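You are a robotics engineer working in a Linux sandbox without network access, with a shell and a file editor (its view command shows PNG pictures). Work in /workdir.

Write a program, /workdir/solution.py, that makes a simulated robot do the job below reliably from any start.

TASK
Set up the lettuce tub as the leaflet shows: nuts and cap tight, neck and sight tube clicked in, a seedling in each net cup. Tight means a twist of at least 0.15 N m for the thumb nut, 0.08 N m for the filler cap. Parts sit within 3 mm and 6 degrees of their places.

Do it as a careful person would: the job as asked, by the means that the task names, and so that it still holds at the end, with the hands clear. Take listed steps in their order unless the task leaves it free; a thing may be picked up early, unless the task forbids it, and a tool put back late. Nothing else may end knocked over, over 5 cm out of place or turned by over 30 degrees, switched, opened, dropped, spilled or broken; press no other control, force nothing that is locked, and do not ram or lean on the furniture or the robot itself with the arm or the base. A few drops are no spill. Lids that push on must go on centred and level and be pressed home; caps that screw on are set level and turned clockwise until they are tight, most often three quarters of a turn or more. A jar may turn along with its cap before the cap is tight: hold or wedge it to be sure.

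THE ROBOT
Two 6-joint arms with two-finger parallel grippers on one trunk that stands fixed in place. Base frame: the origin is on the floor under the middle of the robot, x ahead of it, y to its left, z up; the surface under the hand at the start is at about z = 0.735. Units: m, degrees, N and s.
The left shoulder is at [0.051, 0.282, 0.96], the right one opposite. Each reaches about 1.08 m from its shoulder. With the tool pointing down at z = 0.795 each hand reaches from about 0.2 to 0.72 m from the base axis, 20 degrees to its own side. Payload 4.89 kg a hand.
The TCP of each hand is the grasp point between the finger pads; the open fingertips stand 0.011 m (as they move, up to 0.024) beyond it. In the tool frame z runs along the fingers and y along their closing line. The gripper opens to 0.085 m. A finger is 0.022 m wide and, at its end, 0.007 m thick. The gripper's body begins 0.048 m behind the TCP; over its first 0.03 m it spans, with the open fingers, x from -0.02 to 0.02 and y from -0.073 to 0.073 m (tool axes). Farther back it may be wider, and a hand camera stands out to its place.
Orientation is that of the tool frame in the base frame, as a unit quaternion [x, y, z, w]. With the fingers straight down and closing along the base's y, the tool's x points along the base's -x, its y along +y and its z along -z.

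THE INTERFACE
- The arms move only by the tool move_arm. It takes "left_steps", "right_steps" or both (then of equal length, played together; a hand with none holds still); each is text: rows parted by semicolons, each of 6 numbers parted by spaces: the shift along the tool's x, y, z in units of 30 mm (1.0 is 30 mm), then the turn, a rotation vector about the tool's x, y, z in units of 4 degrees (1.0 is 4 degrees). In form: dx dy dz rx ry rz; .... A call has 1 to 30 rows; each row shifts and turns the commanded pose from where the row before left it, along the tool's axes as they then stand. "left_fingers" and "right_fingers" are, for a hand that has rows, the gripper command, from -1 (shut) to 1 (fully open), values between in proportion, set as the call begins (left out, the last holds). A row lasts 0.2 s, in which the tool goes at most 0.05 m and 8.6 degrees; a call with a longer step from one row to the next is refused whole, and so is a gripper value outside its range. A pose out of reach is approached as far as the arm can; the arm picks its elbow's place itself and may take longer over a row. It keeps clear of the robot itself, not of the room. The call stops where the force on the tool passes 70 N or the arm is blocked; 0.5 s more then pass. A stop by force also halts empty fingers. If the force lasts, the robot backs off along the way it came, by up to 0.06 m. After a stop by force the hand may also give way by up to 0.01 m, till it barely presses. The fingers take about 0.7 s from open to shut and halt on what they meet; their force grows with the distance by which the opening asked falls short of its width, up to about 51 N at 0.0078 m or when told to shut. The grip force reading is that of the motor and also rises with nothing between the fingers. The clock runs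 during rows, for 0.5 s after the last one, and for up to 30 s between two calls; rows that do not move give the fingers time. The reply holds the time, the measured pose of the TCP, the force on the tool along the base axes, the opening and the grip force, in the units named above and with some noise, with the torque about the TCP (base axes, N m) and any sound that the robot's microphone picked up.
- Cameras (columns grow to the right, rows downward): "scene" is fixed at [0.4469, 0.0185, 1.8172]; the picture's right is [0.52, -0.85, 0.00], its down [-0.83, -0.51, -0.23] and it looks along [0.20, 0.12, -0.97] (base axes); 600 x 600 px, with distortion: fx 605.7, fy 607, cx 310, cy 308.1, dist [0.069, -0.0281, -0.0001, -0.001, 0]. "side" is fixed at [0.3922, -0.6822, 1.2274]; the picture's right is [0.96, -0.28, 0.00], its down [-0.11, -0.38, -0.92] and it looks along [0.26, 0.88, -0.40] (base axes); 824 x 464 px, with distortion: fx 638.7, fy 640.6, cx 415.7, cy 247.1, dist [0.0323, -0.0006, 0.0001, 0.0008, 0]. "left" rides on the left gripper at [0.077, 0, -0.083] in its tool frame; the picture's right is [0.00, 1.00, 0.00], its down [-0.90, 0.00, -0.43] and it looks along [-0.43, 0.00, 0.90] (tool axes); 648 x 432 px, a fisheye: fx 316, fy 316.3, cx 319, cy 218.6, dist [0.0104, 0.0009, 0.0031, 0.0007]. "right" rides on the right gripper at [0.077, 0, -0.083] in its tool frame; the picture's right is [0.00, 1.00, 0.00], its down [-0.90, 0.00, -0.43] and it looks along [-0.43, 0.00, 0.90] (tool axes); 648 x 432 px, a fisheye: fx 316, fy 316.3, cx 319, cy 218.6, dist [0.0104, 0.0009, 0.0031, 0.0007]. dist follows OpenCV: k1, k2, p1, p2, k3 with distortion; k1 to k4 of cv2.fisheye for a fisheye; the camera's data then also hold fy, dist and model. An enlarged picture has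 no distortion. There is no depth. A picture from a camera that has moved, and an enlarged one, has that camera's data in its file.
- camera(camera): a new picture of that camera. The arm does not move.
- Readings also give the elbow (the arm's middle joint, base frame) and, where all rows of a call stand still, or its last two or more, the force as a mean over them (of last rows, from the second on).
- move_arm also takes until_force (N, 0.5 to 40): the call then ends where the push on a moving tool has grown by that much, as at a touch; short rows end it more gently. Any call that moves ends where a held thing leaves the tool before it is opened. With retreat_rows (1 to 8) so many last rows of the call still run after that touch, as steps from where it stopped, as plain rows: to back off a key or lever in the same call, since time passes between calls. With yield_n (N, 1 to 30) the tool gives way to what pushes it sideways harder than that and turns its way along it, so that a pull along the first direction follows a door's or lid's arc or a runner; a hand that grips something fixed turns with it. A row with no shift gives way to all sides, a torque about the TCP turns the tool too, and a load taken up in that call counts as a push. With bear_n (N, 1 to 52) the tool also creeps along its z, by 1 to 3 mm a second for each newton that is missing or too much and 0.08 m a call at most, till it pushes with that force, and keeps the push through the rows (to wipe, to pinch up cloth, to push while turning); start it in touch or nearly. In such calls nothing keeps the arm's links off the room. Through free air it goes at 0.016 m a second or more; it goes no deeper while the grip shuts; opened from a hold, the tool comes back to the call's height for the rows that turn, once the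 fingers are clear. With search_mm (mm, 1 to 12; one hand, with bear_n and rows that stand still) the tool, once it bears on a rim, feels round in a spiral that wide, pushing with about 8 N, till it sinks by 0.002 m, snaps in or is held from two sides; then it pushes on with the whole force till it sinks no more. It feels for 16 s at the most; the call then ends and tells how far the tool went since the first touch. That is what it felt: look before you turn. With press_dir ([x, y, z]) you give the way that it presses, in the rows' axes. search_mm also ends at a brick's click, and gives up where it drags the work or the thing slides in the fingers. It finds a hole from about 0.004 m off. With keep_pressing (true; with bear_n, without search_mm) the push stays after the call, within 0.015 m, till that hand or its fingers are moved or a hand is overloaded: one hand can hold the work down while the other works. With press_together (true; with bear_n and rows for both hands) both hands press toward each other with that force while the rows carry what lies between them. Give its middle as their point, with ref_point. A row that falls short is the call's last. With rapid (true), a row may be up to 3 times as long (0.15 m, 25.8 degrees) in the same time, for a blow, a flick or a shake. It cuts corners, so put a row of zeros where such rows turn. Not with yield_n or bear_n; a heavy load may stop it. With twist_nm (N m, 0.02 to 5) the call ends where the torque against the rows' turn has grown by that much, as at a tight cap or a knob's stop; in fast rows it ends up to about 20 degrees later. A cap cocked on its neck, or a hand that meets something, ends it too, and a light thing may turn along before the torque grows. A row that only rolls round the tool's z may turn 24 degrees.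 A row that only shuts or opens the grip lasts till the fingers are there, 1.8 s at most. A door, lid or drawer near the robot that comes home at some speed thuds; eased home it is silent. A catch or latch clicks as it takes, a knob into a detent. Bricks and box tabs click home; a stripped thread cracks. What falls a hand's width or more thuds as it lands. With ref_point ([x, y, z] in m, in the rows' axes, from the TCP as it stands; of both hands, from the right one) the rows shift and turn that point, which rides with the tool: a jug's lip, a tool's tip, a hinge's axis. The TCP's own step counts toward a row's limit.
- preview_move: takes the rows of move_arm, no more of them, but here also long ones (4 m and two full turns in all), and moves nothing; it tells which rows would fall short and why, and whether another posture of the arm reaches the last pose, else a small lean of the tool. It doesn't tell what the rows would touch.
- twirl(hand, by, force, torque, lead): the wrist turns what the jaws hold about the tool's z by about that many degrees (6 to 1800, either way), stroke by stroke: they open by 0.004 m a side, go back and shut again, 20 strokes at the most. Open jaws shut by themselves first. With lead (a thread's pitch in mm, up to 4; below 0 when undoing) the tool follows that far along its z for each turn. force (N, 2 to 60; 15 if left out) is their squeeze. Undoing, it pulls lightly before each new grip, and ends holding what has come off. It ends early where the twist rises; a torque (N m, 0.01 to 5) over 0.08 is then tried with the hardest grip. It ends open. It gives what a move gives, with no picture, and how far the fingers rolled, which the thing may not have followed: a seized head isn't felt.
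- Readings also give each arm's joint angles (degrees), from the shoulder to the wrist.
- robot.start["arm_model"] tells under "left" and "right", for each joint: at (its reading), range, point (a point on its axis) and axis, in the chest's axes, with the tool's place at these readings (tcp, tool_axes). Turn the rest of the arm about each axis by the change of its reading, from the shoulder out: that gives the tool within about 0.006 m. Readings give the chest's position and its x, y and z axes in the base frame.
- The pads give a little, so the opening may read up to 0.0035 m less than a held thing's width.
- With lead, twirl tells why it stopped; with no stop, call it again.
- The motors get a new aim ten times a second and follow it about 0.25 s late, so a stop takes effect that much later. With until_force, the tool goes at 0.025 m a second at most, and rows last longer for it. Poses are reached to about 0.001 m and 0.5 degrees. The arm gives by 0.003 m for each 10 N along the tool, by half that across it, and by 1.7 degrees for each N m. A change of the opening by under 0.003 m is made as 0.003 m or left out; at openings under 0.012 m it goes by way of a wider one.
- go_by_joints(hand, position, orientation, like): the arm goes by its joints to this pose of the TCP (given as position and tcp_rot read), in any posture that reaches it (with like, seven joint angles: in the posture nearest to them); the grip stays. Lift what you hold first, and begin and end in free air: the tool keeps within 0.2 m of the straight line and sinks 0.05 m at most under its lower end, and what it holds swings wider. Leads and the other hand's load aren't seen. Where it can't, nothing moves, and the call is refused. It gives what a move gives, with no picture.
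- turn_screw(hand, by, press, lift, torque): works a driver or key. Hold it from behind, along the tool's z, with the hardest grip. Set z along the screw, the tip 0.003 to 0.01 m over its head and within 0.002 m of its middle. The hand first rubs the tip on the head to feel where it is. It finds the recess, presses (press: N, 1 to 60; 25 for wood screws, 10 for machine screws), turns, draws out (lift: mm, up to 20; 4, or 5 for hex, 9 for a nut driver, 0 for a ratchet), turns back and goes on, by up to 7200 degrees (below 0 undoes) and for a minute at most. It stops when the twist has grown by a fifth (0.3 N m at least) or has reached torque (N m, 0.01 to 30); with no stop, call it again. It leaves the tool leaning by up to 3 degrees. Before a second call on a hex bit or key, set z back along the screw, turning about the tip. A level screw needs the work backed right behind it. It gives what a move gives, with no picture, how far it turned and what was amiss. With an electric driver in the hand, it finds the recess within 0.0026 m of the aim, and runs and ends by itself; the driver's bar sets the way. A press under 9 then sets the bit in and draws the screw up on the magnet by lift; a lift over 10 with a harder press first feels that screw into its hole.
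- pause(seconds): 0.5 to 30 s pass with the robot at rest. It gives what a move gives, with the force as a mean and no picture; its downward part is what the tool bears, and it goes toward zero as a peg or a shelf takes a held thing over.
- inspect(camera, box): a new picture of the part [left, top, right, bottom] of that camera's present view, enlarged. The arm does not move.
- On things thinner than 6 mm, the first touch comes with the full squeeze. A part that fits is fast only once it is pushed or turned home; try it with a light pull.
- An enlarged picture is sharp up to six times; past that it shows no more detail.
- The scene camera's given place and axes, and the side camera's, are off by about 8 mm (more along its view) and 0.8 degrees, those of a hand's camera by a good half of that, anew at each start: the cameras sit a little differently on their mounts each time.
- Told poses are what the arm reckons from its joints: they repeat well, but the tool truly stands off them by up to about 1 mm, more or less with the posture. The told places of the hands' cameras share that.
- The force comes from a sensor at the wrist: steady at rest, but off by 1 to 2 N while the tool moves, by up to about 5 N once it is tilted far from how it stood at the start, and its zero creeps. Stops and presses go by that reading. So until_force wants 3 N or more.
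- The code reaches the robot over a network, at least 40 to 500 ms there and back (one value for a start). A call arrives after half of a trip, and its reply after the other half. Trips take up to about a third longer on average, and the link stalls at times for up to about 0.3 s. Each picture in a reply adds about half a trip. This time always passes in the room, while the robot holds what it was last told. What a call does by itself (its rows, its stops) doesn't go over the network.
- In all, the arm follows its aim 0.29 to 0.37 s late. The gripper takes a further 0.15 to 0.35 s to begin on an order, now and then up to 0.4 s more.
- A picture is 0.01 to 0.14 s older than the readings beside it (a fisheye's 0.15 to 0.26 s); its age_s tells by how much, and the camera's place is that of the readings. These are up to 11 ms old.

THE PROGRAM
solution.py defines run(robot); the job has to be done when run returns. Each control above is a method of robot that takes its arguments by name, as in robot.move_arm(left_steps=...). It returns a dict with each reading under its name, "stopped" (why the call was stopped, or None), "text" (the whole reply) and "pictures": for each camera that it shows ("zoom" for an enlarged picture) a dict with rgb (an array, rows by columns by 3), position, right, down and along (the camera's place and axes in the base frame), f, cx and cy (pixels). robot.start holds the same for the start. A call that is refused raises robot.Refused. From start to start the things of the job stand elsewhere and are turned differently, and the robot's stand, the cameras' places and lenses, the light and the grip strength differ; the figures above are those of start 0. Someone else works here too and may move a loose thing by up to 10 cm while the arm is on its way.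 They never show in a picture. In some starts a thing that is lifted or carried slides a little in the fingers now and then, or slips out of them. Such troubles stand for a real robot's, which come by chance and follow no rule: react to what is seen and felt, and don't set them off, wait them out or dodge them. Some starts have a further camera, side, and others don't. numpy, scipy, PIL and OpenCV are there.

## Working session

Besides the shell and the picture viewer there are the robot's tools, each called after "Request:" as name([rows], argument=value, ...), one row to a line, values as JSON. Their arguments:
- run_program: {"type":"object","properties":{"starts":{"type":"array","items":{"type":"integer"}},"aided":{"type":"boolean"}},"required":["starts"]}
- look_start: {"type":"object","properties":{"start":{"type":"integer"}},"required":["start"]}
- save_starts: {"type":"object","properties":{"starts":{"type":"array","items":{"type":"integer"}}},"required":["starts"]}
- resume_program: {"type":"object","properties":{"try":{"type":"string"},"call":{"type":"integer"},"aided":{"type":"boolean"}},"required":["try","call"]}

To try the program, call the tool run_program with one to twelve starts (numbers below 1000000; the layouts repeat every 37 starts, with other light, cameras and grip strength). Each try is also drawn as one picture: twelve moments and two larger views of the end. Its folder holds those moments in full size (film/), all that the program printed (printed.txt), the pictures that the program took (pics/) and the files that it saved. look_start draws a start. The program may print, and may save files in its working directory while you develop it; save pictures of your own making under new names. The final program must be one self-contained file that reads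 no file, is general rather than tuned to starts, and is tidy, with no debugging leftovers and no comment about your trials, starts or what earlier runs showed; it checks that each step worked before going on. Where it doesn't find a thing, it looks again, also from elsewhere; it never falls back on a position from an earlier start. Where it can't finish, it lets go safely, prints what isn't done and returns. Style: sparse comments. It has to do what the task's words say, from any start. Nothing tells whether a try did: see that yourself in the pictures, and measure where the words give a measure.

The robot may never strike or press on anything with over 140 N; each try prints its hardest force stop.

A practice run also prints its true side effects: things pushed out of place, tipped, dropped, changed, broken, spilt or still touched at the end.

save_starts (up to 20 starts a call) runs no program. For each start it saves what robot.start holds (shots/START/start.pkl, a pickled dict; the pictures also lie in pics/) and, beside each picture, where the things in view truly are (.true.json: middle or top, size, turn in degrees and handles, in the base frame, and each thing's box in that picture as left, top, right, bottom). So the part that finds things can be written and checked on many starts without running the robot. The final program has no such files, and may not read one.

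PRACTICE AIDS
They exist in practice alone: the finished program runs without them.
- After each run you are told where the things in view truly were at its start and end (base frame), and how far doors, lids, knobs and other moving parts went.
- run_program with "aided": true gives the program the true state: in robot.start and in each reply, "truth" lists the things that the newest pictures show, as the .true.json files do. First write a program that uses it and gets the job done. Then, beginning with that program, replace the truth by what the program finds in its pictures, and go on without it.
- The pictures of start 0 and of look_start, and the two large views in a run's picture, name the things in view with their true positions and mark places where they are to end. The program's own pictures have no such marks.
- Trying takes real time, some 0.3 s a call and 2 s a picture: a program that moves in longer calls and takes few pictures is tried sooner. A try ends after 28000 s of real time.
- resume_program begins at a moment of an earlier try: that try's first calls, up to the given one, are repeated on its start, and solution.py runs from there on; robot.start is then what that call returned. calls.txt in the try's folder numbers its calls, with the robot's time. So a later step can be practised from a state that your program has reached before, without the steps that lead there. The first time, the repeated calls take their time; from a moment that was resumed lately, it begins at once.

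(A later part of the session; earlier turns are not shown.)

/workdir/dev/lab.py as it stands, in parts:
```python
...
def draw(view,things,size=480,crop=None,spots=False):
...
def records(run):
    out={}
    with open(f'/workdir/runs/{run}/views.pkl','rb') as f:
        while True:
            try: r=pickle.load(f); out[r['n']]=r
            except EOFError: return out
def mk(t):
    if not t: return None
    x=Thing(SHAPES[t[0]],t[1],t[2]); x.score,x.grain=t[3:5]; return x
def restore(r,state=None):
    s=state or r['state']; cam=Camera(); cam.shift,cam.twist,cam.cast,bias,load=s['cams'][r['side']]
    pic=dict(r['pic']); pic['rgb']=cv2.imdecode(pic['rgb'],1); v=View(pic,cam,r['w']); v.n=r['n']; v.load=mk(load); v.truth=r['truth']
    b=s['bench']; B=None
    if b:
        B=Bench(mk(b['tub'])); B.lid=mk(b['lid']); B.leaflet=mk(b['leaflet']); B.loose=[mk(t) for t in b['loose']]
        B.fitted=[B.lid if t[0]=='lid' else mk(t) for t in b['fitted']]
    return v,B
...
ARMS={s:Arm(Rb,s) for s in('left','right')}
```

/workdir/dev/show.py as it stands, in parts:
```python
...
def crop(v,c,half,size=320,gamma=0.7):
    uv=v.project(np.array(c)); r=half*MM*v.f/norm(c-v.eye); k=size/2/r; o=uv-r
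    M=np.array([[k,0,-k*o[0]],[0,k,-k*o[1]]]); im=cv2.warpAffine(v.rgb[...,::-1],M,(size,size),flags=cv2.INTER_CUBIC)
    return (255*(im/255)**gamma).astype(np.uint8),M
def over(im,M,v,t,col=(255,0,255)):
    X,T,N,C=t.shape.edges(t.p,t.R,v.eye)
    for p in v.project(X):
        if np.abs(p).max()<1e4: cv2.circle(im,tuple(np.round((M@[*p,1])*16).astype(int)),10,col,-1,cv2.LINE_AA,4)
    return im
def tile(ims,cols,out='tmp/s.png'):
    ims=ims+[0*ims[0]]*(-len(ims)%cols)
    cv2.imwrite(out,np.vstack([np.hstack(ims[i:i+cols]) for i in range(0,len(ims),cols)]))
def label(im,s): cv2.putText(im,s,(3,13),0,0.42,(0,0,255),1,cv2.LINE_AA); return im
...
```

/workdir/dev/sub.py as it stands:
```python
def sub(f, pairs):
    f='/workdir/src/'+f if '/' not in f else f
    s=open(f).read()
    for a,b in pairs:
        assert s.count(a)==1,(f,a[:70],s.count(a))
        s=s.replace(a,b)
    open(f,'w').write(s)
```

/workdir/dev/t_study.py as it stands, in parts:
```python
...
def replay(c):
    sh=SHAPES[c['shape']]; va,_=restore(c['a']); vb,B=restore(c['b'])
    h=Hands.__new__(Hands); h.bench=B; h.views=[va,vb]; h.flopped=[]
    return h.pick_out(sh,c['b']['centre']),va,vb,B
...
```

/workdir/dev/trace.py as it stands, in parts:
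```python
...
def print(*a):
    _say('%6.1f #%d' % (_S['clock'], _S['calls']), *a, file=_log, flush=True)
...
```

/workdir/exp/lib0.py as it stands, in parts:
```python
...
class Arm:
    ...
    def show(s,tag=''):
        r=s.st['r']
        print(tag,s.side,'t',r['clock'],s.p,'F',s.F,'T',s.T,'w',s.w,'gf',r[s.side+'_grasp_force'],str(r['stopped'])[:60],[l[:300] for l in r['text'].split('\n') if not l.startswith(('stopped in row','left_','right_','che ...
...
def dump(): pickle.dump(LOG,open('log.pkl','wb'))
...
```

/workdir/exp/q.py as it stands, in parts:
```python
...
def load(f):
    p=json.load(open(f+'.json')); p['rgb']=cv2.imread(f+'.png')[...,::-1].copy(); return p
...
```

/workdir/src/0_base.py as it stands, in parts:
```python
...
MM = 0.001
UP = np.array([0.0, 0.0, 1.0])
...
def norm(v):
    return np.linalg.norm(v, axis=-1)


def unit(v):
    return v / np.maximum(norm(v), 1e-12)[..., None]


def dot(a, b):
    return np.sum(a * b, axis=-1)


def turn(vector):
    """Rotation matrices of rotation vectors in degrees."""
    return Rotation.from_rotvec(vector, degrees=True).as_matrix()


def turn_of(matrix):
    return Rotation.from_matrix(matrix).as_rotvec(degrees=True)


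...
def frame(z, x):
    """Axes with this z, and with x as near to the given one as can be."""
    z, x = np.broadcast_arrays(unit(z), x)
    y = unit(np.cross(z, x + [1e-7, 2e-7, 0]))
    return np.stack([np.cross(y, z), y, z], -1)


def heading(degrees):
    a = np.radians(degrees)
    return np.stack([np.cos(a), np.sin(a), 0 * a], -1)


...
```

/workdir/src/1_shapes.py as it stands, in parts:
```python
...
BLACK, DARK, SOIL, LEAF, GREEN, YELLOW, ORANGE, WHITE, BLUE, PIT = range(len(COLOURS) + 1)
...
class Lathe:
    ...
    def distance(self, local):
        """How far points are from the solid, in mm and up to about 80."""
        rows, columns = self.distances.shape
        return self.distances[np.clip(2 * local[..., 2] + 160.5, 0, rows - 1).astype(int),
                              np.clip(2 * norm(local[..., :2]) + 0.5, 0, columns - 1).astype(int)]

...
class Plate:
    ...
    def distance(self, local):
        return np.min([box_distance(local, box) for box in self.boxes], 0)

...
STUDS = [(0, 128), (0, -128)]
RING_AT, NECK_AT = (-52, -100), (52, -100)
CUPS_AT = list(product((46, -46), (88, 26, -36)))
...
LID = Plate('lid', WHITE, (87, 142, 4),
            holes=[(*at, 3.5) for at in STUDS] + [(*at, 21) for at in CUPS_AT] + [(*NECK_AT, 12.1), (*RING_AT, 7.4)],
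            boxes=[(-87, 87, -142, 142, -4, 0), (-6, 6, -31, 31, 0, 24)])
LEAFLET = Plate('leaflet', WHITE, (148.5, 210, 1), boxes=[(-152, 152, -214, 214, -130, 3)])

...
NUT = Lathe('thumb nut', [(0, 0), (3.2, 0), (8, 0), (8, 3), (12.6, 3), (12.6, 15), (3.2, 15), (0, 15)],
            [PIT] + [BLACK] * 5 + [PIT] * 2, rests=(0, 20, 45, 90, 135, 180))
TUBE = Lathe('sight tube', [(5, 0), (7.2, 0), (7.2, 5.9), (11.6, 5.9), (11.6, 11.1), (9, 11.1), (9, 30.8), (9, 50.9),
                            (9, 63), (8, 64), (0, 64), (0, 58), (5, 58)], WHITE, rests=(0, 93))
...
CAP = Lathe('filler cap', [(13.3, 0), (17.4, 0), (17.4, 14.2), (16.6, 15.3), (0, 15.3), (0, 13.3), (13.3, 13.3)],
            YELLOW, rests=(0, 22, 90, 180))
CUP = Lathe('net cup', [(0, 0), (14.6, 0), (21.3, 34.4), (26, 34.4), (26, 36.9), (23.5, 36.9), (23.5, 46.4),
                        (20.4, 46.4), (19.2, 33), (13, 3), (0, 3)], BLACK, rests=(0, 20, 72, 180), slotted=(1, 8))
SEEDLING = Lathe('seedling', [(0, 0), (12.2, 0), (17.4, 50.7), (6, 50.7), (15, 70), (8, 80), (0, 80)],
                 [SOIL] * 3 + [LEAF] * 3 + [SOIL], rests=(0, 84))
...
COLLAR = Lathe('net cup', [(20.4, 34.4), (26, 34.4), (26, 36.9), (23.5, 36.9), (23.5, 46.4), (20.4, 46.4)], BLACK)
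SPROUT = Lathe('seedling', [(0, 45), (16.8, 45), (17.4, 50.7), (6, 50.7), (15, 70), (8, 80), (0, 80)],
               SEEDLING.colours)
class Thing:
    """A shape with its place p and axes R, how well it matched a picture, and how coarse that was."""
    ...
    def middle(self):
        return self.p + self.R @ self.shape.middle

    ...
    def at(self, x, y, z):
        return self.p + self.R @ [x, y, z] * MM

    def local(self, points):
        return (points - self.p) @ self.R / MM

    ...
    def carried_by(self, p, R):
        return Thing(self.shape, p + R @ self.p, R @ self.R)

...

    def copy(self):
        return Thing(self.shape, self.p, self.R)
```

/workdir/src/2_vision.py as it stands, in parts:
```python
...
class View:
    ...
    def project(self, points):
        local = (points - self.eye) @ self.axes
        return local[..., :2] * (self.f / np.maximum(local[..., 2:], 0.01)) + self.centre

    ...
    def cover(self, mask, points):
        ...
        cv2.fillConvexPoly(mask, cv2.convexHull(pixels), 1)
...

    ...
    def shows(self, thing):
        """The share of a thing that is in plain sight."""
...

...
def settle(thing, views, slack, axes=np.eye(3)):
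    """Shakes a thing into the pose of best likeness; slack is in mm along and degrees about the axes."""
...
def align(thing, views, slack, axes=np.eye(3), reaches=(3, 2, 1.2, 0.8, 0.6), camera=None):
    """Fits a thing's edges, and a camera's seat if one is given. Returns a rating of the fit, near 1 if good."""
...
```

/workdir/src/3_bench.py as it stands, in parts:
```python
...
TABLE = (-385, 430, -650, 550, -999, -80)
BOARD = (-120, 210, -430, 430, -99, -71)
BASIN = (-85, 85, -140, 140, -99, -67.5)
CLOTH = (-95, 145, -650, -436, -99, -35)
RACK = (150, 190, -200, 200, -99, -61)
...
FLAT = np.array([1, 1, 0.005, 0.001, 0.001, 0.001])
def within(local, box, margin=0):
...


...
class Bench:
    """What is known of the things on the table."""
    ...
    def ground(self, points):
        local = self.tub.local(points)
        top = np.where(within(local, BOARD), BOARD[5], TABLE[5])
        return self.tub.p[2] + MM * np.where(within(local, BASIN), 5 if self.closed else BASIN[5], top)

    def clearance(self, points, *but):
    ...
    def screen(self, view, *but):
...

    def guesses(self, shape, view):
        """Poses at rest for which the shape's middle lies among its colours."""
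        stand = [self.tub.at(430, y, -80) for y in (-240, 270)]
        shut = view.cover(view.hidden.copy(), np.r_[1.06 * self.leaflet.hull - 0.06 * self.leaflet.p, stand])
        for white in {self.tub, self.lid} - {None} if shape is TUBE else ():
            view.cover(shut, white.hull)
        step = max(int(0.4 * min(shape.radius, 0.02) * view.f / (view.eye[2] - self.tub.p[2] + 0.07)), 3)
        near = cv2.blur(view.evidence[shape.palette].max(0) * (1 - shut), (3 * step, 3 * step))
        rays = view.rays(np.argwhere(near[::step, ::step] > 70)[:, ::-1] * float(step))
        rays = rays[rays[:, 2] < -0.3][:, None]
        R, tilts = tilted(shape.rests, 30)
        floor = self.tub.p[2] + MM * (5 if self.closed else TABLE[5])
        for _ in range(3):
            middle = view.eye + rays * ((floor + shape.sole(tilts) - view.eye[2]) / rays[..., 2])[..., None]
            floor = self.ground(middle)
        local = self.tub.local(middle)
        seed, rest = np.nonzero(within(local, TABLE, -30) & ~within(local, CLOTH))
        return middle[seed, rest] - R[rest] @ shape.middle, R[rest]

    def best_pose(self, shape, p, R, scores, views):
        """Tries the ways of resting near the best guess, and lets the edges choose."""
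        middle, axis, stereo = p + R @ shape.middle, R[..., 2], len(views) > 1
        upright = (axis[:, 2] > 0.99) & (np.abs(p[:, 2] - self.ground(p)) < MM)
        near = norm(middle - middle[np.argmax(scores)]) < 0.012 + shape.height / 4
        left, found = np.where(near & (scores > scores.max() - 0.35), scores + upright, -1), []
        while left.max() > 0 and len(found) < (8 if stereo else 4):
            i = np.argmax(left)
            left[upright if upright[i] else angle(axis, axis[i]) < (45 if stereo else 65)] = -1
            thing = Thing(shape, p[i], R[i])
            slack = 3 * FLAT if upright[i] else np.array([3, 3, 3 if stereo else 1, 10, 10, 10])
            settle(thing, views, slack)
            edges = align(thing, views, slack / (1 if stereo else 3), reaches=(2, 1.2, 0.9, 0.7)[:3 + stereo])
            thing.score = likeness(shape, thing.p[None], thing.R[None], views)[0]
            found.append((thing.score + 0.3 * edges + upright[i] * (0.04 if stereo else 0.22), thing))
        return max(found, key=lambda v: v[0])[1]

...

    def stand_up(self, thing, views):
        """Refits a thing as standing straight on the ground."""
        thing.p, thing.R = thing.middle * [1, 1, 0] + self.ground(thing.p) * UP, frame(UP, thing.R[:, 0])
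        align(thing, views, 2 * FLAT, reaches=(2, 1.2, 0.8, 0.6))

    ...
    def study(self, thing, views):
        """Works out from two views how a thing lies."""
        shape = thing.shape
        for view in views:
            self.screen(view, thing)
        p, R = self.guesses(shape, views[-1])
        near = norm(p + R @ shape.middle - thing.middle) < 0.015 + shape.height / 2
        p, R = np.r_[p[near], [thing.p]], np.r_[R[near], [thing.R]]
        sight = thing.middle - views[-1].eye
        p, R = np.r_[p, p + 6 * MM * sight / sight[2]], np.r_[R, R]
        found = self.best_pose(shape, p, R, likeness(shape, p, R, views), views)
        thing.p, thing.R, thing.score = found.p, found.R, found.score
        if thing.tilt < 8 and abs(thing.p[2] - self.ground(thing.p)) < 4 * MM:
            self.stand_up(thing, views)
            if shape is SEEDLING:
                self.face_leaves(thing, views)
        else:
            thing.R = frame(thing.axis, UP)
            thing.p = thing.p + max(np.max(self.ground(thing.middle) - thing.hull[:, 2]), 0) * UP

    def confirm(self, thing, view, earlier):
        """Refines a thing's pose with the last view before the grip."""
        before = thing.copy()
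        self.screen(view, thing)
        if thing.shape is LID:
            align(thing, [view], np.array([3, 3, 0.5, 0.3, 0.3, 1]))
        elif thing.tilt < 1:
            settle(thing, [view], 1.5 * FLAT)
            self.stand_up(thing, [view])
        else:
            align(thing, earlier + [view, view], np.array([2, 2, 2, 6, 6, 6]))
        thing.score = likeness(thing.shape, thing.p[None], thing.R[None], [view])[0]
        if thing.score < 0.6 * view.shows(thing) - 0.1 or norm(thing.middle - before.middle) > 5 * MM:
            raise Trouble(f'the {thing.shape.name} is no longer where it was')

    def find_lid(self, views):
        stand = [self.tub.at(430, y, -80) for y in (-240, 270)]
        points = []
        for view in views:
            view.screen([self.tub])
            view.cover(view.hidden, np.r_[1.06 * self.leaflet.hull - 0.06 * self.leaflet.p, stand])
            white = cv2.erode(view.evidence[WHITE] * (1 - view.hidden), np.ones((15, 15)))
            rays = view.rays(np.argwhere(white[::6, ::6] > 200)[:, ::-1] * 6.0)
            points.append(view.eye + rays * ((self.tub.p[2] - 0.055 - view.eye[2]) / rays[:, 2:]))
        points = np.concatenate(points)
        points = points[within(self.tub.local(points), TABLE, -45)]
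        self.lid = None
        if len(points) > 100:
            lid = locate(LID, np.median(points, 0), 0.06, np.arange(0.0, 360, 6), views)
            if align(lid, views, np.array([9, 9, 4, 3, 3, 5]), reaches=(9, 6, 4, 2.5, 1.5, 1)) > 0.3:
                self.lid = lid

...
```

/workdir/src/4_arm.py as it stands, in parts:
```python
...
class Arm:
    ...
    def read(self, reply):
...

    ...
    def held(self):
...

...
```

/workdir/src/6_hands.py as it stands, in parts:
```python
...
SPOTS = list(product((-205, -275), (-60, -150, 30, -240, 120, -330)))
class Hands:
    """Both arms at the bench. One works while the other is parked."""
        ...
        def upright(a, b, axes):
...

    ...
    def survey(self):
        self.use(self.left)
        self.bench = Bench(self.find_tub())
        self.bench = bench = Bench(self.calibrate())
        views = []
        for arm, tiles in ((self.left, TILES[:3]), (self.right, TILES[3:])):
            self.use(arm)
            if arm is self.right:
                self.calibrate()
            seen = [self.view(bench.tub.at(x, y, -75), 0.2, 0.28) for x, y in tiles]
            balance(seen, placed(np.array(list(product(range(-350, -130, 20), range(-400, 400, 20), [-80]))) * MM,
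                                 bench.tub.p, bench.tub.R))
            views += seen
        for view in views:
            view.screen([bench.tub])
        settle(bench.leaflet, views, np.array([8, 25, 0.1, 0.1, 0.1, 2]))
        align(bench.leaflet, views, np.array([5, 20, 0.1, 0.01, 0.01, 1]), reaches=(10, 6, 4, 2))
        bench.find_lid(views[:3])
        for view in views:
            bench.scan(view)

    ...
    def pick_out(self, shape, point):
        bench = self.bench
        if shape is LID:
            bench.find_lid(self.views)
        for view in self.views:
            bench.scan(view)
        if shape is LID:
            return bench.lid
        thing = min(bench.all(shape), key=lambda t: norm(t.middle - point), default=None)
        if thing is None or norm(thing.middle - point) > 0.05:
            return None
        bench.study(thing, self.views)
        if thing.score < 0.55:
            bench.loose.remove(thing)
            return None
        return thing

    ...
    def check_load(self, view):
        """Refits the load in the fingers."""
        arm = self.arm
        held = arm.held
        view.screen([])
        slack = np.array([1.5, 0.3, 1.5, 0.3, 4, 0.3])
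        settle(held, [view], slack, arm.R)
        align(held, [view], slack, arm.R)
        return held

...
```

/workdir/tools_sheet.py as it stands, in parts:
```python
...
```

View /workdir/tmp/s.png

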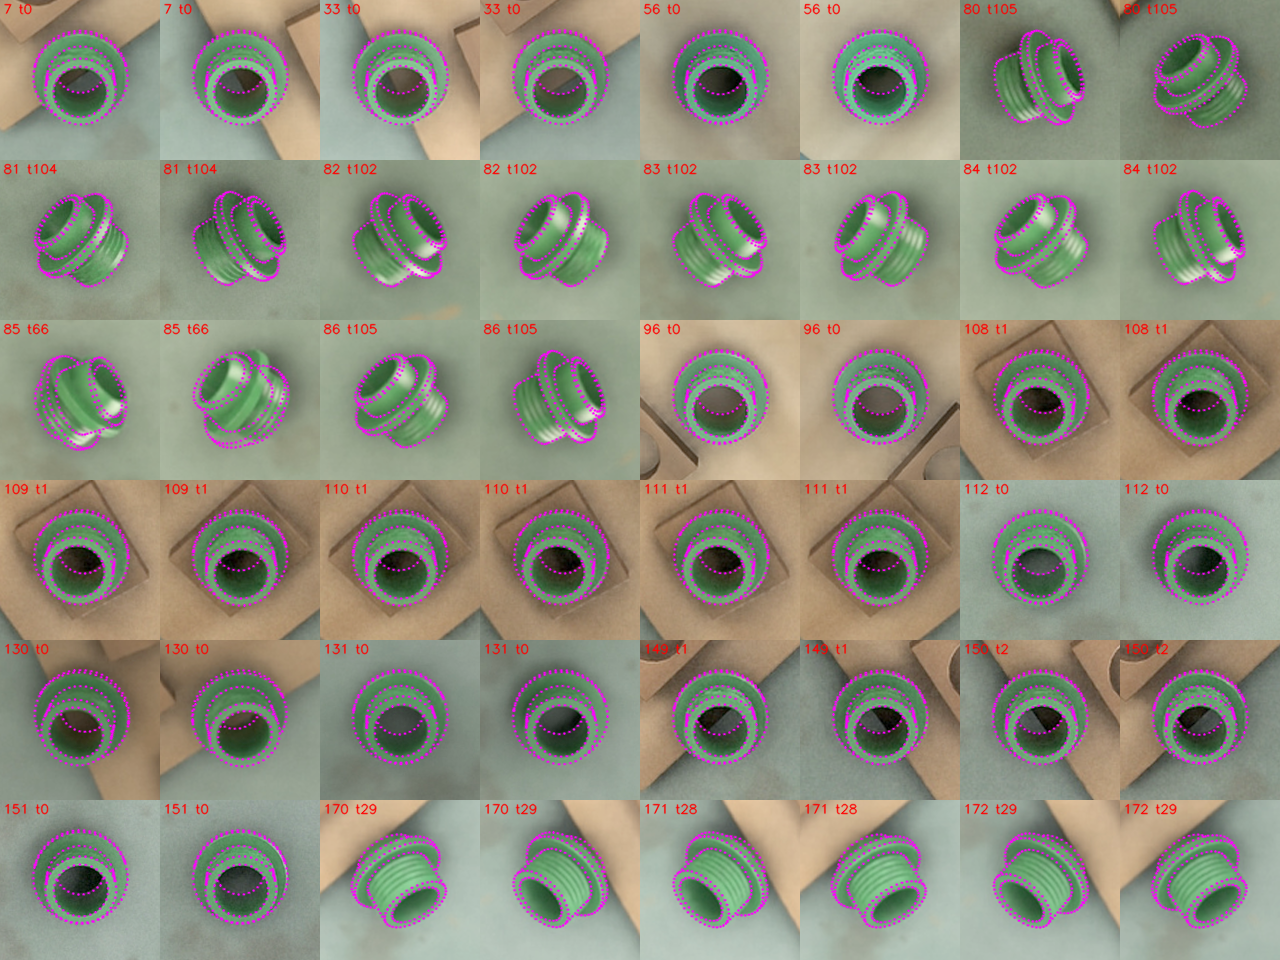

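```bash
cd /workdir; python - <<'E'
exec(open('dev/sub.py').read())
sub('1_shapes.py',[("boxes=[(-152, 152, -214, 214, -130, 3)]","boxes=[(-154, 158, -218, 218, -130, 5)]")])
sub('3_bench.py',[
("""        top = np.where(within(local, BOARD), BOARD[5], TABLE[5])
        return self.tub.p[2] + MM * np.where(within(local, BASIN), 5 if self.closed else BASIN[5], top)
""","""        places = [within(local, box) for box in (BASIN, SOCKET, BOARD)]
        return self.tub.p[2] + MM * np.select(places, [5 if self.closed else BASIN[5], SOCKET[5], BOARD[5]], TABLE[5])
"""),
("CLOTH = (","SOCKET = (157, 177, -384, -364, -99, -67.5)\nCLOTH = ("),
("""    def guesses(self, shape, view):
        \"\"\"Poses at rest for which the shape's middle lies among its colours.\"\"\"
        stand = [self.tub.at(430, y, -80) for y in (-240, 270)]
        shut = view.cover(view.hidden.copy(), np.r_[1.06 * self.leaflet.hull - 0.06 * self.leaflet.p, stand])
""","""    def cover_leaflet(self, view, mask):
        stand = [self.leaflet.at(-5, y, -150) for y in (-250, 250)]
        return view.cover(mask, np.r_[1.05 * self.leaflet.hull - 0.05 * self.leaflet.p, stand])

    def find_leaflet(self, views):
        along = np.arange(-320, 320, 2)
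        foot, white = np.array([self.leaflet.at(-135, y, 0) for y in along]), 0
        for view in views:
            view.screen([self.tub])
            index = view.index(view.project(foot))
            white = white + (view.evidence[WHITE][index] / 255 - 0.5) * ~view.blind[index]
        self.leaflet.p = self.leaflet.at(0, along[np.argmax(np.convolve(white, np.ones(210), 'same'))], 0)
        align(self.leaflet, views, np.array([5, 5, 0.1, 0.01, 0.01, 1]), reaches=(10, 6, 4, 2))

    def guesses(self, shape, view):
        \"\"\"Poses at rest for which the shape's middle lies among its colours.\"\"\"
        shut = self.cover_leaflet(view, view.hidden.copy())
"""),
("""        rays = view.rays(np.argwhere(near[::step, ::step] > 70)[:, ::-1] * float(step))
        rays = rays""","""        return self.rests(shape, view, np.argwhere(near[::step, ::step] > 70)[:, ::-1] * float(step))

    def rests(self, shape, view, pixels):
        \"\"\"The poses at rest in which the shape's middle shows at these pixels.\"\"\"
        rays = view.rays(pixels)
        rays = rays"""),
("np.nonzero(within(local, TABLE, -30) & ~within(local, CLOTH))","np.nonzero(within(local, TABLE, -30) & ~within(local, CLOTH) & (local[..., 0] < 330))"),
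("""        \"\"\"Refits a thing as standing straight on the ground.\"\"\"
        thing.p, thing.R = thing.middle * [1, 1, 0] + self.ground(thing.p) * UP, frame(UP, thing.R[:, 0])
""","""        \"\"\"Refits a thing as standing straight at a height.\"\"\"
        thing.p, thing.R = thing.middle * [1, 1, 0] + floor * UP, frame(UP, thing.R[:, 0])
"""),("def stand_up(self, thing, views):","def stand_up(self, thing, views, floor):"),
("""        shape = thing.shape
        for view in views:
            self.screen(view, thing)
        p, R = self.guesses(shape, views[-1])
        near = norm(p + R @ shape.middle - thing.middle) < 0.015 + shape.height / 2
        p, R = np.r_[p[near], [thing.p]], np.r_[R[near], [thing.R]]
""","""        shape = thing.shape
        self.loose = [t for t in self.loose if t is thing or t.score > thing.score or not t.meets(thing)]
        for view in views:
            self.screen(view, thing)
        p, R = map(np.concatenate, zip(self.guesses(shape, views[-1]), ([thing.p], [thing.R]),
                                       *[self.rests(shape, view, view.project(thing.middle[None])) for view in views]))
        near = norm(p + R @ shape.middle - thing.middle) < 0.015 + shape.height / 2
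        p, R = p[near], R[near]
"""),
("""        if thing.tilt < 8 and abs(thing.p[2] - self.ground(thing.p)) < 4 * MM:
            self.stand_up(thing, views)
""","""        floor = min(self.ground(thing.p + 6 * MM * heading(np.arange(0.0, 360, 45))), key=lambda z: abs(z - thing.p[2]))
        if thing.tilt < 8 and abs(thing.p[2] - floor) < 8 * MM:
            self.stand_up(thing, views, self.ground(thing.p) if shape is SEEDLING else floor)
"""),
("""            settle(thing, [view], 1.5 * FLAT)
            self.stand_up(thing, [view])""","""            settle(thing, [view], 1.5 * FLAT)
            self.stand_up(thing, [view], before.p[2])"""),
("""        stand = [self.tub.at(430, y, -80) for y in (-240, 270)]
        points = []""","""        points = []"""),
("            view.cover(view.hidden, np.r_[1.06 * self.leaflet.hull - 0.06 * self.leaflet.p, stand])\n","            self.cover_leaflet(view, view.hidden)\n"),
])
sub('1_shapes.py',[("""    def copy(self):""","""    def meets(self, other):
        \"\"\"Whether the two cannot both be where they are thought to be.\"\"\"
        core = self.p + np.linspace(0.2, 0.8, 7)[:, None] * self.shape.height * self.axis
        return other.distance(core).min() < 4

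    def copy(self):""")])
sub('6_hands.py',[("""        for view in views:
            view.screen([bench.tub])
        settle(bench.leaflet, views, np.array([8, 25, 0.1, 0.1, 0.1, 2]))
        align(bench.leaflet, views, np.array([5, 20, 0.1, 0.01, 0.01, 1]), reaches=(10, 6, 4, 2))
""","""        bench.find_leaflet(views)
"""),
("key=lambda t: norm(t.middle - point), default=None)\n        if thing is None or norm(thing.middle - point) > 0.05:","key=lambda t: norm(t.middle - point) - 0.15 * t.score, default=None)\n        if thing is None or norm(thing.middle - point) > 0.06:")])
E
cat > /tmp/a.py <<'E'
exec(open('dev/show.py').read().split("if __name__")[0])
ims=[]; out={}
for run in ['018_start4']+['019_start%d'%s for s in (0,1,2,3,5,6,7,8,9,10,11)]+['014_start%d'%s for s in range(4)]:
    R=records(run); st=R[19]['state']; vs=[restore(R[n],st)[0] for n in (7,8,9,15,16,17,18)]; B=restore(R[19])[1]; old=B.leaflet; B=Bench(B.tub); B.find_leaflet(vs)
    out[run]=(B.leaflet.p,B.leaflet.R)
    if run[:3]=='014': continue
    print(run[9:],B.tub.local(old.p)[:2].round(),B.tub.local(B.leaflet.p)[:2].round(),turn_of(B.tub.R.T@B.leaflet.R@turn([0,61.5,0]))[2].round(1),end=' | ')
    for v,y in ((vs[1],210),(vs[3],-210)):
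        im,M=crop(v,B.leaflet.at(-125,y*0.9,0),70,160,1); ims.append(label(over(im,M,v,B.leaflet),run[9:]))
    if run.endswith('t2'):
        for n in (8,15): v=restore(R[n],st)[0]; im=draw(v,[],160); m=cv2.resize(B.cover_leaflet(v,0*v.hidden.astype(np.uint8)),(160,160)); im[m>0,2]=255; extra=globals().get('extra',[])+[im]
tile(ims+extra,8); pickle.dump(out,open('tmp/leaflets.pkl','wb'))
E
python /tmp/a.py
```

```text
4 [301.  -1.] [301.  -1.] 0.2 | 0 [301.   8.] [301.   8.] -1.0 | 1 [308.  11.] [308.  11.] 1.6 | 2 [304.  19.] [303.  50.] 1.6 | 3 [308.  22.] [308.  22.] 0.7 | 5 [308.  16.] [308.  16.] 0.9 | 6 [306.  17.] [306. -15.] 0.3 | 7 [302.  15.] [301. -19.] -1.3 | 8 [310.  10.] [310.  10.] 2.4 | 9 [311.  28.] [311.  28.] 0.5 | 10 [302.   0.] [302.   0.] -0.0 | 11 [305.   9.] [305.   9.] 1.7 | 
```

View /workdir/tmp/s.png

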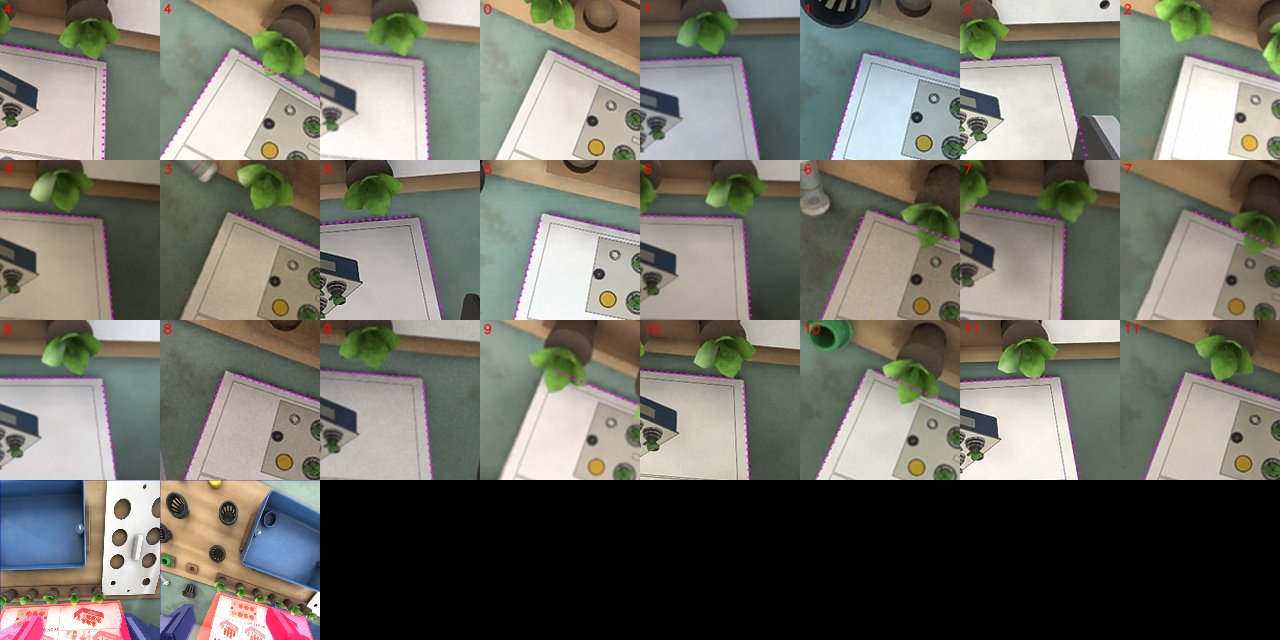

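```bash
cd /workdir; sed -i "s|    h=Hands.__new__(Hands)|    B.leaflet.p,B.leaflet.R=pickle.load(open('tmp/leaflets.pkl','rb')).get(c['run'],(B.leaflet.p,B.leaflet.R))\n    h=Hands.__new__(Hands)|" dev/t_study.py; python dev/t_study.py nut cup float seedling | cut -c1-100; python dev/t_study.py 85 108 149 248 all | cut -c1-90;  python dev/t_study.py tube cap all > /tmp/o.txt; awk '/None|bad/ || ($0 ~ /s0.[567].* old/)' /tmp/o.txt | cut -c1-100;  python dev/t_study.py $(awk '/tube/ && !/None/ && ($0 ~ /s0.([567]|8[0-3]).* old/){print $1}' /tmp/o.txt) all >/dev/null
```

```text
 22 nut 019  0:39 None
 25 nut 019  0:50 None
 89 nut 019  5:35 None
 90 nut 019  5:39 None
100 float 019  6:19 None
156 cup 019  8:91 None
185 nut 019 10:30 [-138.8 -257.5  -60.6] t142 s0.88 err [-1.5  0.7  3. ] T47 0.4s
188 nut 019 10:42 [-199.7 -132.3  -64.2] t105 s0.78 err [1.5 0.9 2.4] T90 0.5s
263 float 014  3:22 None
9 bad of 179
 85 neck 019  3:298 [-219.1  -59.2  -60.4] t103 s0.82 old [-219.   -59.3  -60.3] t104 s0.8
108 neck 019  6:60 [ 167.3 -373.   -67.5] t0 s0.85 old [ 166.8 -373.   -66.3] t1 s0.84 2.5
149 neck 019  8:58 [ 212.4 -378.   -71. ] t0 s0.90 old [ 212.3 -378.2  -71.1] t1 s0.90 1.3
248 neck 014  2:51 [ 170.9 -371.1  -64.5] t0 s0.85 old [ 171.4 -370.8  -67.9] t0 s0.86 0.7
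0 bad of 4
 29 tube 019  0:66 [ 116.4 -325.1  -57.5] t94 s0.75 old [ 116.5 -325.1  -57.7] t94 s0.75 1.7s
 53 tube 019  1:49 None
 70 tube 019  2:40 [ 263.7 -369.   -66.8] t94 s0.84 old None 0.7s
 71 tube 019  2:43 None
 72 tube 019  2:46 [ 263.5 -369.   -66.9] t94 s0.83 old None 0.4s
 92 tube 019  5:47 [ 111.9 -320.5  -58.4] t93 s0.64 old [ 111.2 -320.4  -57.3] t94 s0.63 0.9s
105 tube 019  6:47 [ 230.7 -215.6  -69.4] t83 s0.57 old [ 232.3 -215.8  -69.4] t83 s0.56 0.8s
127 tube 019  7:45 None
128 tube 019  7:48 [ 146.  -480.5  -68.2] t93 s0.93 old None 0.4s
167 tube 019  9:44 [ 128.8 -247.3  -58.8] t93 s0.85 old None 1.0s
168 tube 019  9:47 None
216 tube 014  0:41 [ 116.9 -325.6  -59.8] t90 s0.76 old [ 116.2 -325.   -59.1] t94 s0.76 0.8s
222 cap 014  0:87 None
227 tube 014  1:42 None
228 tube 014  1:45 [-81.2  78.8  15.7] t82 s0.60 old None 0.4s
6 bad of 62
```

View /workdir/tmp/s.png

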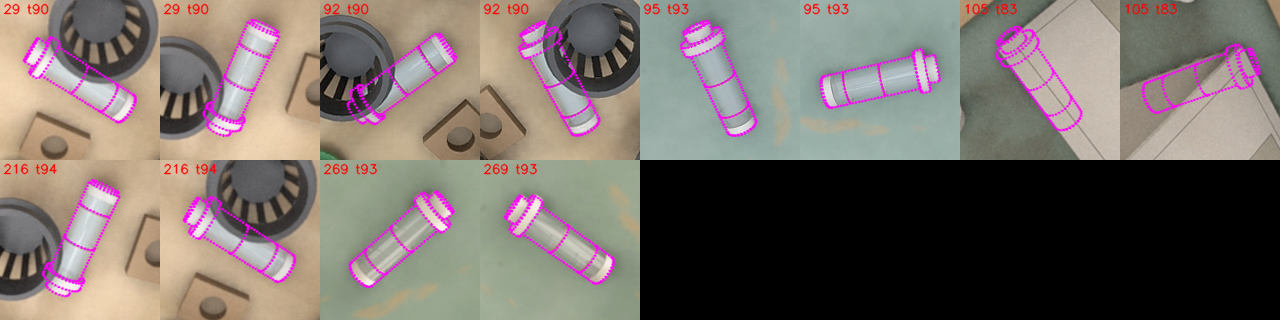

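```bash
cd /workdir; python - <<'E'
exec(open('dev/sub.py').read())
sub('3_bench.py',[("""    def guesses(self, shape, view):
        \"\"\"Poses at rest for which the shape's middle lies among its colours.\"\"\"
        shut = self.cover_leaflet(view, view.hidden.copy())
        for white in {self.tub, self.lid} - {None} if shape is TUBE else ():
            view.cover(shut, white.hull)
""","""    def blind_to(self, shape, view):
        \"\"\"The part of a view in which a shape cannot be made out.\"\"\"
        mask = self.cover_leaflet(view, view.hidden.copy())
        for white in {self.tub, self.lid} - {None} if shape is TUBE else ():
            view.cover(mask, white.hull)
        return mask

    def guesses(self, shape, view):
        \"\"\"Poses at rest for which the shape's middle lies among its colours.\"\"\"
        shut = self.blind_to(shape, view)
"""),
("""            self.screen(view, thing)
        p, R = map(""","""            self.screen(view, thing)
            if shape is TUBE:
                view.hidden = self.blind_to(shape, view)
        p, R = map("""),
("found.append((thing.score + 0.3 * edges + upright[i] * (0.04 if stereo else 0.22), thing))",
 "usual = 0.05 * (thing.tilt < 120) + upright[i] * (0.04 if stereo else 0.22)\n            found.append((thing.score + 0.3 * edges + usual, thing))")])
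E
cat > dev/t_load.py <<'E'
# held pose as believed vs truth; prints only the notable ones
exec(open('dev/show.py').read().split("if __name__")[0])
NAMES={'float':'level float','thumb nut':'thumb nut','net cup':'net cup','seedling':'lettuce seedling','lid':'holed tub lid'}
L=[]
for run in sys.argv[1:]:
    R=records(run); n_ok=0; cnt={}
    for n,r in R.items():
        ld=r['state']['cams'][r['side']][4]
        if not ld: continue
        cnt[ld[0]]=cnt.get(ld[0],0)+1
        if cnt[ld[0]]>8: continue
        v,B=restore(r); h=v.load.carried_by(v.tool_p,v.tool_R); e=t=None
        if h.shape.name in NAMES and r['truth']:
            mid=h.at(0,0,{'seedling':42,'lid':10}.get(h.shape.name,h.shape.height/2/MM if h.shape is not LID else 0))
            t=min([t for t in r['truth'] if t['name']==NAMES[h.shape.name]],key=lambda t:norm(t['centre']-mid),default=None)
            if t:
                e=(t['centre']-mid)@v.tool_R/MM
                if norm(e)>3.2 or abs(t['tilt']-h.tilt)>3.5: print('%s:%d'%(run[9:],n),h.shape.name.split()[-1],e.round(0),'t%.0f/T%d'%(h.tilt,t['tilt']),end=' | ')
        L.append(dict(run=run,r=r,shape=h.shape.name,e=e,T=t and t['tilt']))
pickle.dump(L,open('tmp/loads.pkl','wb')); print(len(L))
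E
python dev/t_load.py 018_start4 019_start{0,1,2,3,5,6,7,8,9,10,11}
```

```text
0:45 nut [-2.  1.  2.] t90/T91 | 0:56 nut [ 2.  1. -4.] t0/T7 | 0:60 nut [ 2.  0. -1.] t0/T12 | 0:157 seedling [ 3. -0. -1.] t0/T0 | 0:162 seedling [ 3.  0. -1.] t0/T1 | 1:152 seedling [ 3. -0. -1.] t0/T0 | 1:157 seedling [1. 1. 4.] t0/T2 | 6:40 nut [-1. -1. -3.] t0/T1 | 6:140 seedling [-0. -3.  5.] t0/T10 | 6:145 seedling [ 3. -1. -2.] t0/T0 | 7:34 nut [-0. -2. -0.] t0/T18 | 8:34 nut [ 1. -0.  2.] t0/T9 | 8:43 nut [ 2. -1.  2.] t0/T16 | 8:112 seedling [ 1. -0.  6.] t0/T1 | 8:135 seedling [-0. -1.  6.] t0/T2 | 9:33 nut [ 1. -1. -2.] t0/T12 | 10:33 nut [ 1. -1. -2.] t0/T47 | 10:41 nut [-2. -0.  2.] t90/T98 | 10:45 nut [-1.  1. -0.] t0/T171 | 247
```

```bash
cd /workdir; cat > dev/t_moved.py <<'E'
# things that turn up at new places away from the hand (aided runs)
exec(open('dev/lab.py').read())
for run in sys.argv[1:]:
    R=records(run); seen=[]; s=''
    for n,r in R.items():
        b=r['state']['bench']
        for t in r['truth'] or []:
            c=np.array(t['centre'])
            if any(nm==t['name'] and norm(c-q)<0.006 for nm,q in seen): continue
            seen.append((t['name'],c))
            if n>18 and b:
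                l=(c-b['tub'][1])/MM
                if l[2]<-20 and not (abs(l[0])<90 and abs(l[1])<140) and not r['state']['cams'][r['side']][4] and min(norm(l[:2]-q) for q in SPOTS)>15: s+=' %d:%s%s t%d'%(n,t['name'].split()[-1],l.round().astype(int),t['tilt'])
    print(run[9:],s)
E
python dev/t_moved.py 018_start4 019_start{0,1,2,3,5,6,7,8,9,10,11}; grep -h 'left the tool' runs/019_start*/log.txt | grep -v Trying | cut -c9-110; grep -h 'left the tool' runs/014_start*/log.txt | grep -v Trying| cut -c9-110;  grep -l 'thud' runs/01[49]_start*/log.txt
```

```text
4 
0  133:cup[  31 -297  -48] t0
1 
2  66:seedling[120 185 -53] t101
3  38:nut[ -57 -397  -64] t0
5 
6 
7 
8  88:cup[ -75 -232  -49] t0
9 
10  34:nut[ 14 166 -64] t180
11 
#142 move r 4  [ 160.  -239.   -22.9] F [-0. -1.  0.] w0.0 g33.3 stopped in row 3 (right hand): the he
#557 move l 4  [-220.9  119.5  -20. ] F [ 0. -2. -0.] w25.5 g0.0 stopped in row 4 (left hand): the hel
#721 move l 24  [-272.9   33.    16.2] F [ 1. -2. -1.] w25.8 g0.1 stopped in row 9 (left hand): the he
#494 move l 4  [ 168.  -168.4   21.1] F [ 1.  1. -2.] w32.8 g1.5 stopped in row 4 (left hand): the hel
#515 move l 4  [ 164.  -174.7   18.7] F [ 2.  1. -2.] w31.6 g1.6 stopped in row 4 (left hand): the hel
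#432 move l 1 {'fingers': -0.31} [168.3  38.5  -7.7] F [-1. -0.  1.] w29.6 g0.6 stopped in row 1 (left
#478 move l 1 {'fingers': -0.31} [168.1 106.6  -7.5] F [-1. -0.  2.] w32.5 g10.0 stopped in row 1 (lef
#479 move l 4  [168.1 106.6  17.4] F [-0. -0.  0.] w30.0 g0.0 stopped in row 4 (left hand): the held t
#511 move l 1 {'fingers': -0.24} [170.3 107.8  -7.4] F [-1. -0.  1.] w34.0 g3.4 stopped in row 1 (left
#422 move l 1 {'fingers': -0.24} [168.3 106.8  -8.8] F [-0.  0. -0.] w32.9 g0.0 stopped in row 1 (left
#444 move l 1 {'fingers': -0.31} [170.4 -32.3  -7.4] F [-0.  0. -0.] w29.6 g0.1 stopped in row 1 (left
#478 move l 1 {'fingers': -0.31} [169.3  37.2  -8.1] F [ 0.  0. -0.] w29.6 g0.1 stopped in row 1 (left
#529 move l 1 {'fingers': -0.31} [167.7 177.2  -9.8] F [0. 0. 0.] w29.6 g0.0 stopped in row 1 (left ha
runs/019_start10/log.txt
```

```bash
cd /workdir; cat > dev/t_chk.py <<'E'
exec(open('dev/show.py').read().split("if __name__")[0])
L=pickle.load(open('tmp/loads.pkl','rb')); out={}
for c in L:
    if c['shape'].split()[-1] not in sys.argv[1:]: continue
    v,B=restore(c['r']); a=ARMS['left']; a.p,a.R,a.load=v.tool_p,v.tool_R,v.load
    if a.held.tilt>3: continue
    h=Hands.__new__(Hands); h.arm=a; t=h.check_load(v); d=t.middle-a.held.middle; s=unit(t.middle-v.eye); d=d-s*dot(d,s)
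    out.setdefault(c['shape'],[]).append('%s%.0f/%.1f/%.2f'%('T%d:'%c['T'] if c['T'] and c['T']>2 else '',t.tilt,norm(d)/MM,t.score))
for k,v in out.items(): print(k,*v)
E
python - <<'E'
exec(open('dev/sub.py').read())
sub('6_hands.py',[("""        slack = np.array([1.5, 0.3, 1.5, 0.3, 4, 0.3])
""","""        slack = np.array([1.5, 0.5, 1.5, 4, 12, 0.3] if held.shape is NUT else [1.5, 0.3, 1.5, 0.3, 4, 0.3])
""")])
E
python dev/t_chk.py nut float tube neck cap seedling
```

```text
float 22/6.0/0.69 22/6.7/0.70 10/1.5/0.68 9/1.8/0.70 13/1.6/0.73 12/0.2/0.71 1/0.5/0.25 20/5.3/0.71 23/6.8/0.66 13/0.6/0.68 2/0.4/0.67 13/0.6/0.70 18/4.9/0.69
thumb nut 1/0.6/0.80 1/0.3/0.81 1/0.6/0.80 2/0.2/0.75 T7:7/0.5/0.43 T12:13/0.2/0.72 1/0.9/0.81 1/0.7/0.73 2/0.5/0.84 4/0.9/0.82 1/0.7/0.82 2/1.1/0.80 2/0.5/0.72 1/0.7/0.78 2/0.0/0.74 2/0.5/0.73 1/2.0/0.63 3/1.0/0.79 T18:19/0.6/0.77 1/0.8/0.77 1/0.7/0.79 T9:9/0.3/0.81 2/0.7/0.82 T16:17/0.7/0.79 1/0.6/0.82 T12:12/0.6/0.78 1/0.3/0.78 1/0.6/0.81 T47:5/0.2/0.63 T171:11/1.1/0.62 7/1.1/0.61 2/0.5/0.78 0/0.8/0.82 3/0.9/0.85
sight tube 0/0.7/0.66 3/0.2/0.54 1/0.1/0.37 8/2.8/0.50 2/0.5/0.78 9/2.7/0.54 4/0.4/0.71 1/0.2/0.37 1/0.6/0.54 1/0.9/0.48 1/0.7/0.70 1/0.6/0.41 1/0.6/0.50 0/0.4/0.59 1/0.3/0.66 6/1.2/0.54 0/0.2/0.76 1/0.5/0.52
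filler neck 1/0.8/0.78 1/0.2/0.77 1/0.7/0.76 1/0.2/0.77 1/0.9/0.77 2/0.3/0.74 2/0.4/0.78 1/0.4/0.75 0/0.3/0.77 1/0.3/0.77 2/0.3/0.81 2/0.1/0.77 4/0.5/0.78
filler cap 0/0.8/0.89 4/0.6/0.90 0/0.4/0.93 0/0.0/0.90 1/0.1/0.86 1/0.3/0.90 4/0.6/0.89 6/0.6/0.90 0/0.2/0.88 6/2.0/0.45 0/0.6/0.90 7/5.1/0.63 1/0.3/0.93 1/0.3/0.90 1/0.6/0.90 1/0.2/0.90 1/0.8/0.86 0/0.5/0.90 1/0.2/0.90 1/0.5/0.90
seedling 1/0.3/0.80 0/0.4/0.82 2/1.5/0.81 1/0.1/0.82 3/0.9/0.84 1/0.4/0.82 1/0.2/0.73 3/1.1/0.77 3/0.6/0.78 1/0.6/0.72 3/1.1/0.77 1/0.1/0.76 4/1.1/0.77 2/5.2/0.72 2/0.3/0.77 1/0.4/0.79 0/0.7/0.56 1/0.5/0.59 1/0.5/0.56 0/0.5/0.55 1/0.1/0.67 1/0.1/0.54 1/0.3/0.42 1/0.7/0.59 1/0.7/0.60 T10:12/2.7/0.45 4/2.2/0.66 1/0.4/0.59 0/0.4/0.75 1/0.6/0.78 0/0.4/0.78 1/0.4/0.72 1/0.5/0.79 1/0.6/0.76 0/0.7/0.66 11/5.2/0.76 1/0.9/0.66 1/0.4/0.66 1/1.5/0.77 2/1.4/0.78 1/0.2/0.75 3/0.5/0.73 1/0.2/0.74 3/0.6/0.77 0/0.7/0.71 0/0.7/0.74 5/1.3/0.72 1/0.2/0.79 1/0.4/0.80 1/0.7/0.80 1/0.2/0.77 1/0.5/0.74 1/0.6/0.78 1/0.1/0.74
```

```bash
cd /workdir; cat > dev/t_end.py <<'E'
# end state from the last truth lists (aided runs): worst offset mm / tilt per kind
exec(open('dev/lab.py').read())
for run in sys.argv[1:]:
    R=records(run); T=max([R[n]['truth'] for n in sorted(R)[-3:]],key=len); lid=[t for t in T if 'lid' in t['name']]
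    if not lid: print(run,'no lid'); continue
    L=Thing(LID,np.array(lid[0]['centre']),turn(UP*(lid[0]['yaw']+90))); s=''
    for name,at,z,off in (('level float',[RING_AT],.796,0),('thumb nut',STUDS,.827,0),('net cup',CUPS_AT,.809,0),('lettuce seedling',CUPS_AT,.831,1.2)):
        ts=[t for t in T if t['name']==name and abs(t['centre'][2]-z)<.0025]
        d=[min(norm(L.local(t['centre']-off*MM*heading(t['yaw']))[:2]-a) for a in at) for t in ts]
        s+=' %s %d/%d %.1fmm t%d |'%(name.split()[-1],len(ts),len(at),max(d,default=0),max([t['tilt'] for t in ts],default=0))
    print(run,s)
E
python dev/t_end.py 018_start4 019_start{0,1,6,7,8,9,11}
cat > /tmp/a.py <<'E'
exec(open('dev/show.py').read().split("if __name__")[0])
out={}; ims=[]
for run in ['018_start4']+['019_start%d'%s for s in (0,1,6,7,8,9,11)]:
    R=records(run); ns=sorted(R)
    for n in ns[:-1]:
        a,b=R[n]['state']['bench'],R[n+1]['state']['bench']
        if a and b and len(b['fitted'])>len(a['fitted']) and b['fitted'][-1][0]!='lid':
            g=mk(b['fitted'][-1]); v,B=restore(R[n]); v.screen([])
            sh={CUP:COLLAR,SEEDLING:SPROUT}.get(g.shape,g.shape)
            def sc(p):
                t=Thing(sh,p+(3*MM*UP if g.shape is CAP else 0),g.R); settle(t,[v],1.5*FLAT); return t
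            t=sc(g.p); out.setdefault(g.shape.name,[]).append((t.score,norm((t.p-g.p)[:2])/MM,v.shows(t)))
            k=sum(f[0]==g.shape.name for f in b['fitted'])
            if g.shape in (CUP,SEEDLING) and k<6:
                u=sc(B.lid.at(*CUPS_AT[k],B.lid.local(g.p)[2]))
                if v.shows(u)>.6: out.setdefault('no '+g.shape.name,[]).append((u.score,0,v.shows(u)))
            if run[-1] in '16' and k==1: im,M=crop(v,g.at(0,0,30),50,160,1); ims.append(over(im,M,v,t))
for k,v in out.items(): v=np.array(v); print(k,len(v),'score',np.percentile(v[:,0],[0,10,50,100]),'off',np.percentile(v[:,1],[50,100]),'shows',v[:,2].min().round(2))
tile(ims,7)
E
python /tmp/a.py
```

```text
018_start4  float 1/1 0.0mm t0 | nut 2/2 1.0mm t0 | cup 6/6 1.0mm t0 | seedling 6/6 1.8mm t0 |
019_start0  float 1/1 0.8mm t0 | nut 2/2 1.2mm t0 | cup 6/6 1.3mm t0 | seedling 6/6 2.1mm t0 |
019_start1  float 1/1 1.4mm t0 | nut 2/2 1.0mm t0 | cup 6/6 1.0mm t0 | seedling 3/6 1.6mm t0 |
019_start6  float 1/1 1.0mm t0 | nut 2/2 1.0mm t0 | cup 6/6 1.4mm t0 | seedling 6/6 3.1mm t0 |
019_start7  float 1/1 2.0mm t0 | nut 2/2 2.5mm t0 | cup 6/6 1.8mm t0 | seedling 6/6 1.9mm t0 |
019_start8  float 1/1 1.0mm t0 | nut 2/2 1.4mm t0 | cup 6/6 2.2mm t0 | seedling 4/6 3.0mm t0 |
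019_start9  float 1/1 1.4mm t0 | nut 2/2 1.4mm t0 | cup 6/6 1.4mm t0 | seedling 6/6 1.8mm t0 |
019_start11  float 1/1 1.4mm t0 | nut 2/2 1.4mm t0 | cup 6/6 1.4mm t0 | seedling 6/6 2.6mm t0 |
float 8 score [0.78 0.79 0.79 0.79] off [1.94 3.83] shows 1.0
thumb nut 16 score [0.55 0.61 0.69 0.73] off [0.97 2.24] shows 1.0
sight tube 8 score [0.25 0.27 0.35 0.42] off [0.88 2.7 ] shows 1.0
filler neck 8 score [1. 1. 1. 1.] off [1.55 2.28] shows 1.0
filler cap 8 score [0.97 0.98 0.99 1.  ] off [1.18 1.67] shows 1.0
net cup 48 score [0.39 0.54 0.75 0.95] off [1.21 4.16] shows 1.0
no net cup 20 score [0.05 0.06 0.13 0.33] off [0. 0.] shows 0.6
seedling 43 score [0.66 0.73 0.83 0.9 ] off [2.9  4.44] shows 1.0
no seedling 15 score [-0.01  0.    0.    0.07] off [0. 0.] shows 0.6
```

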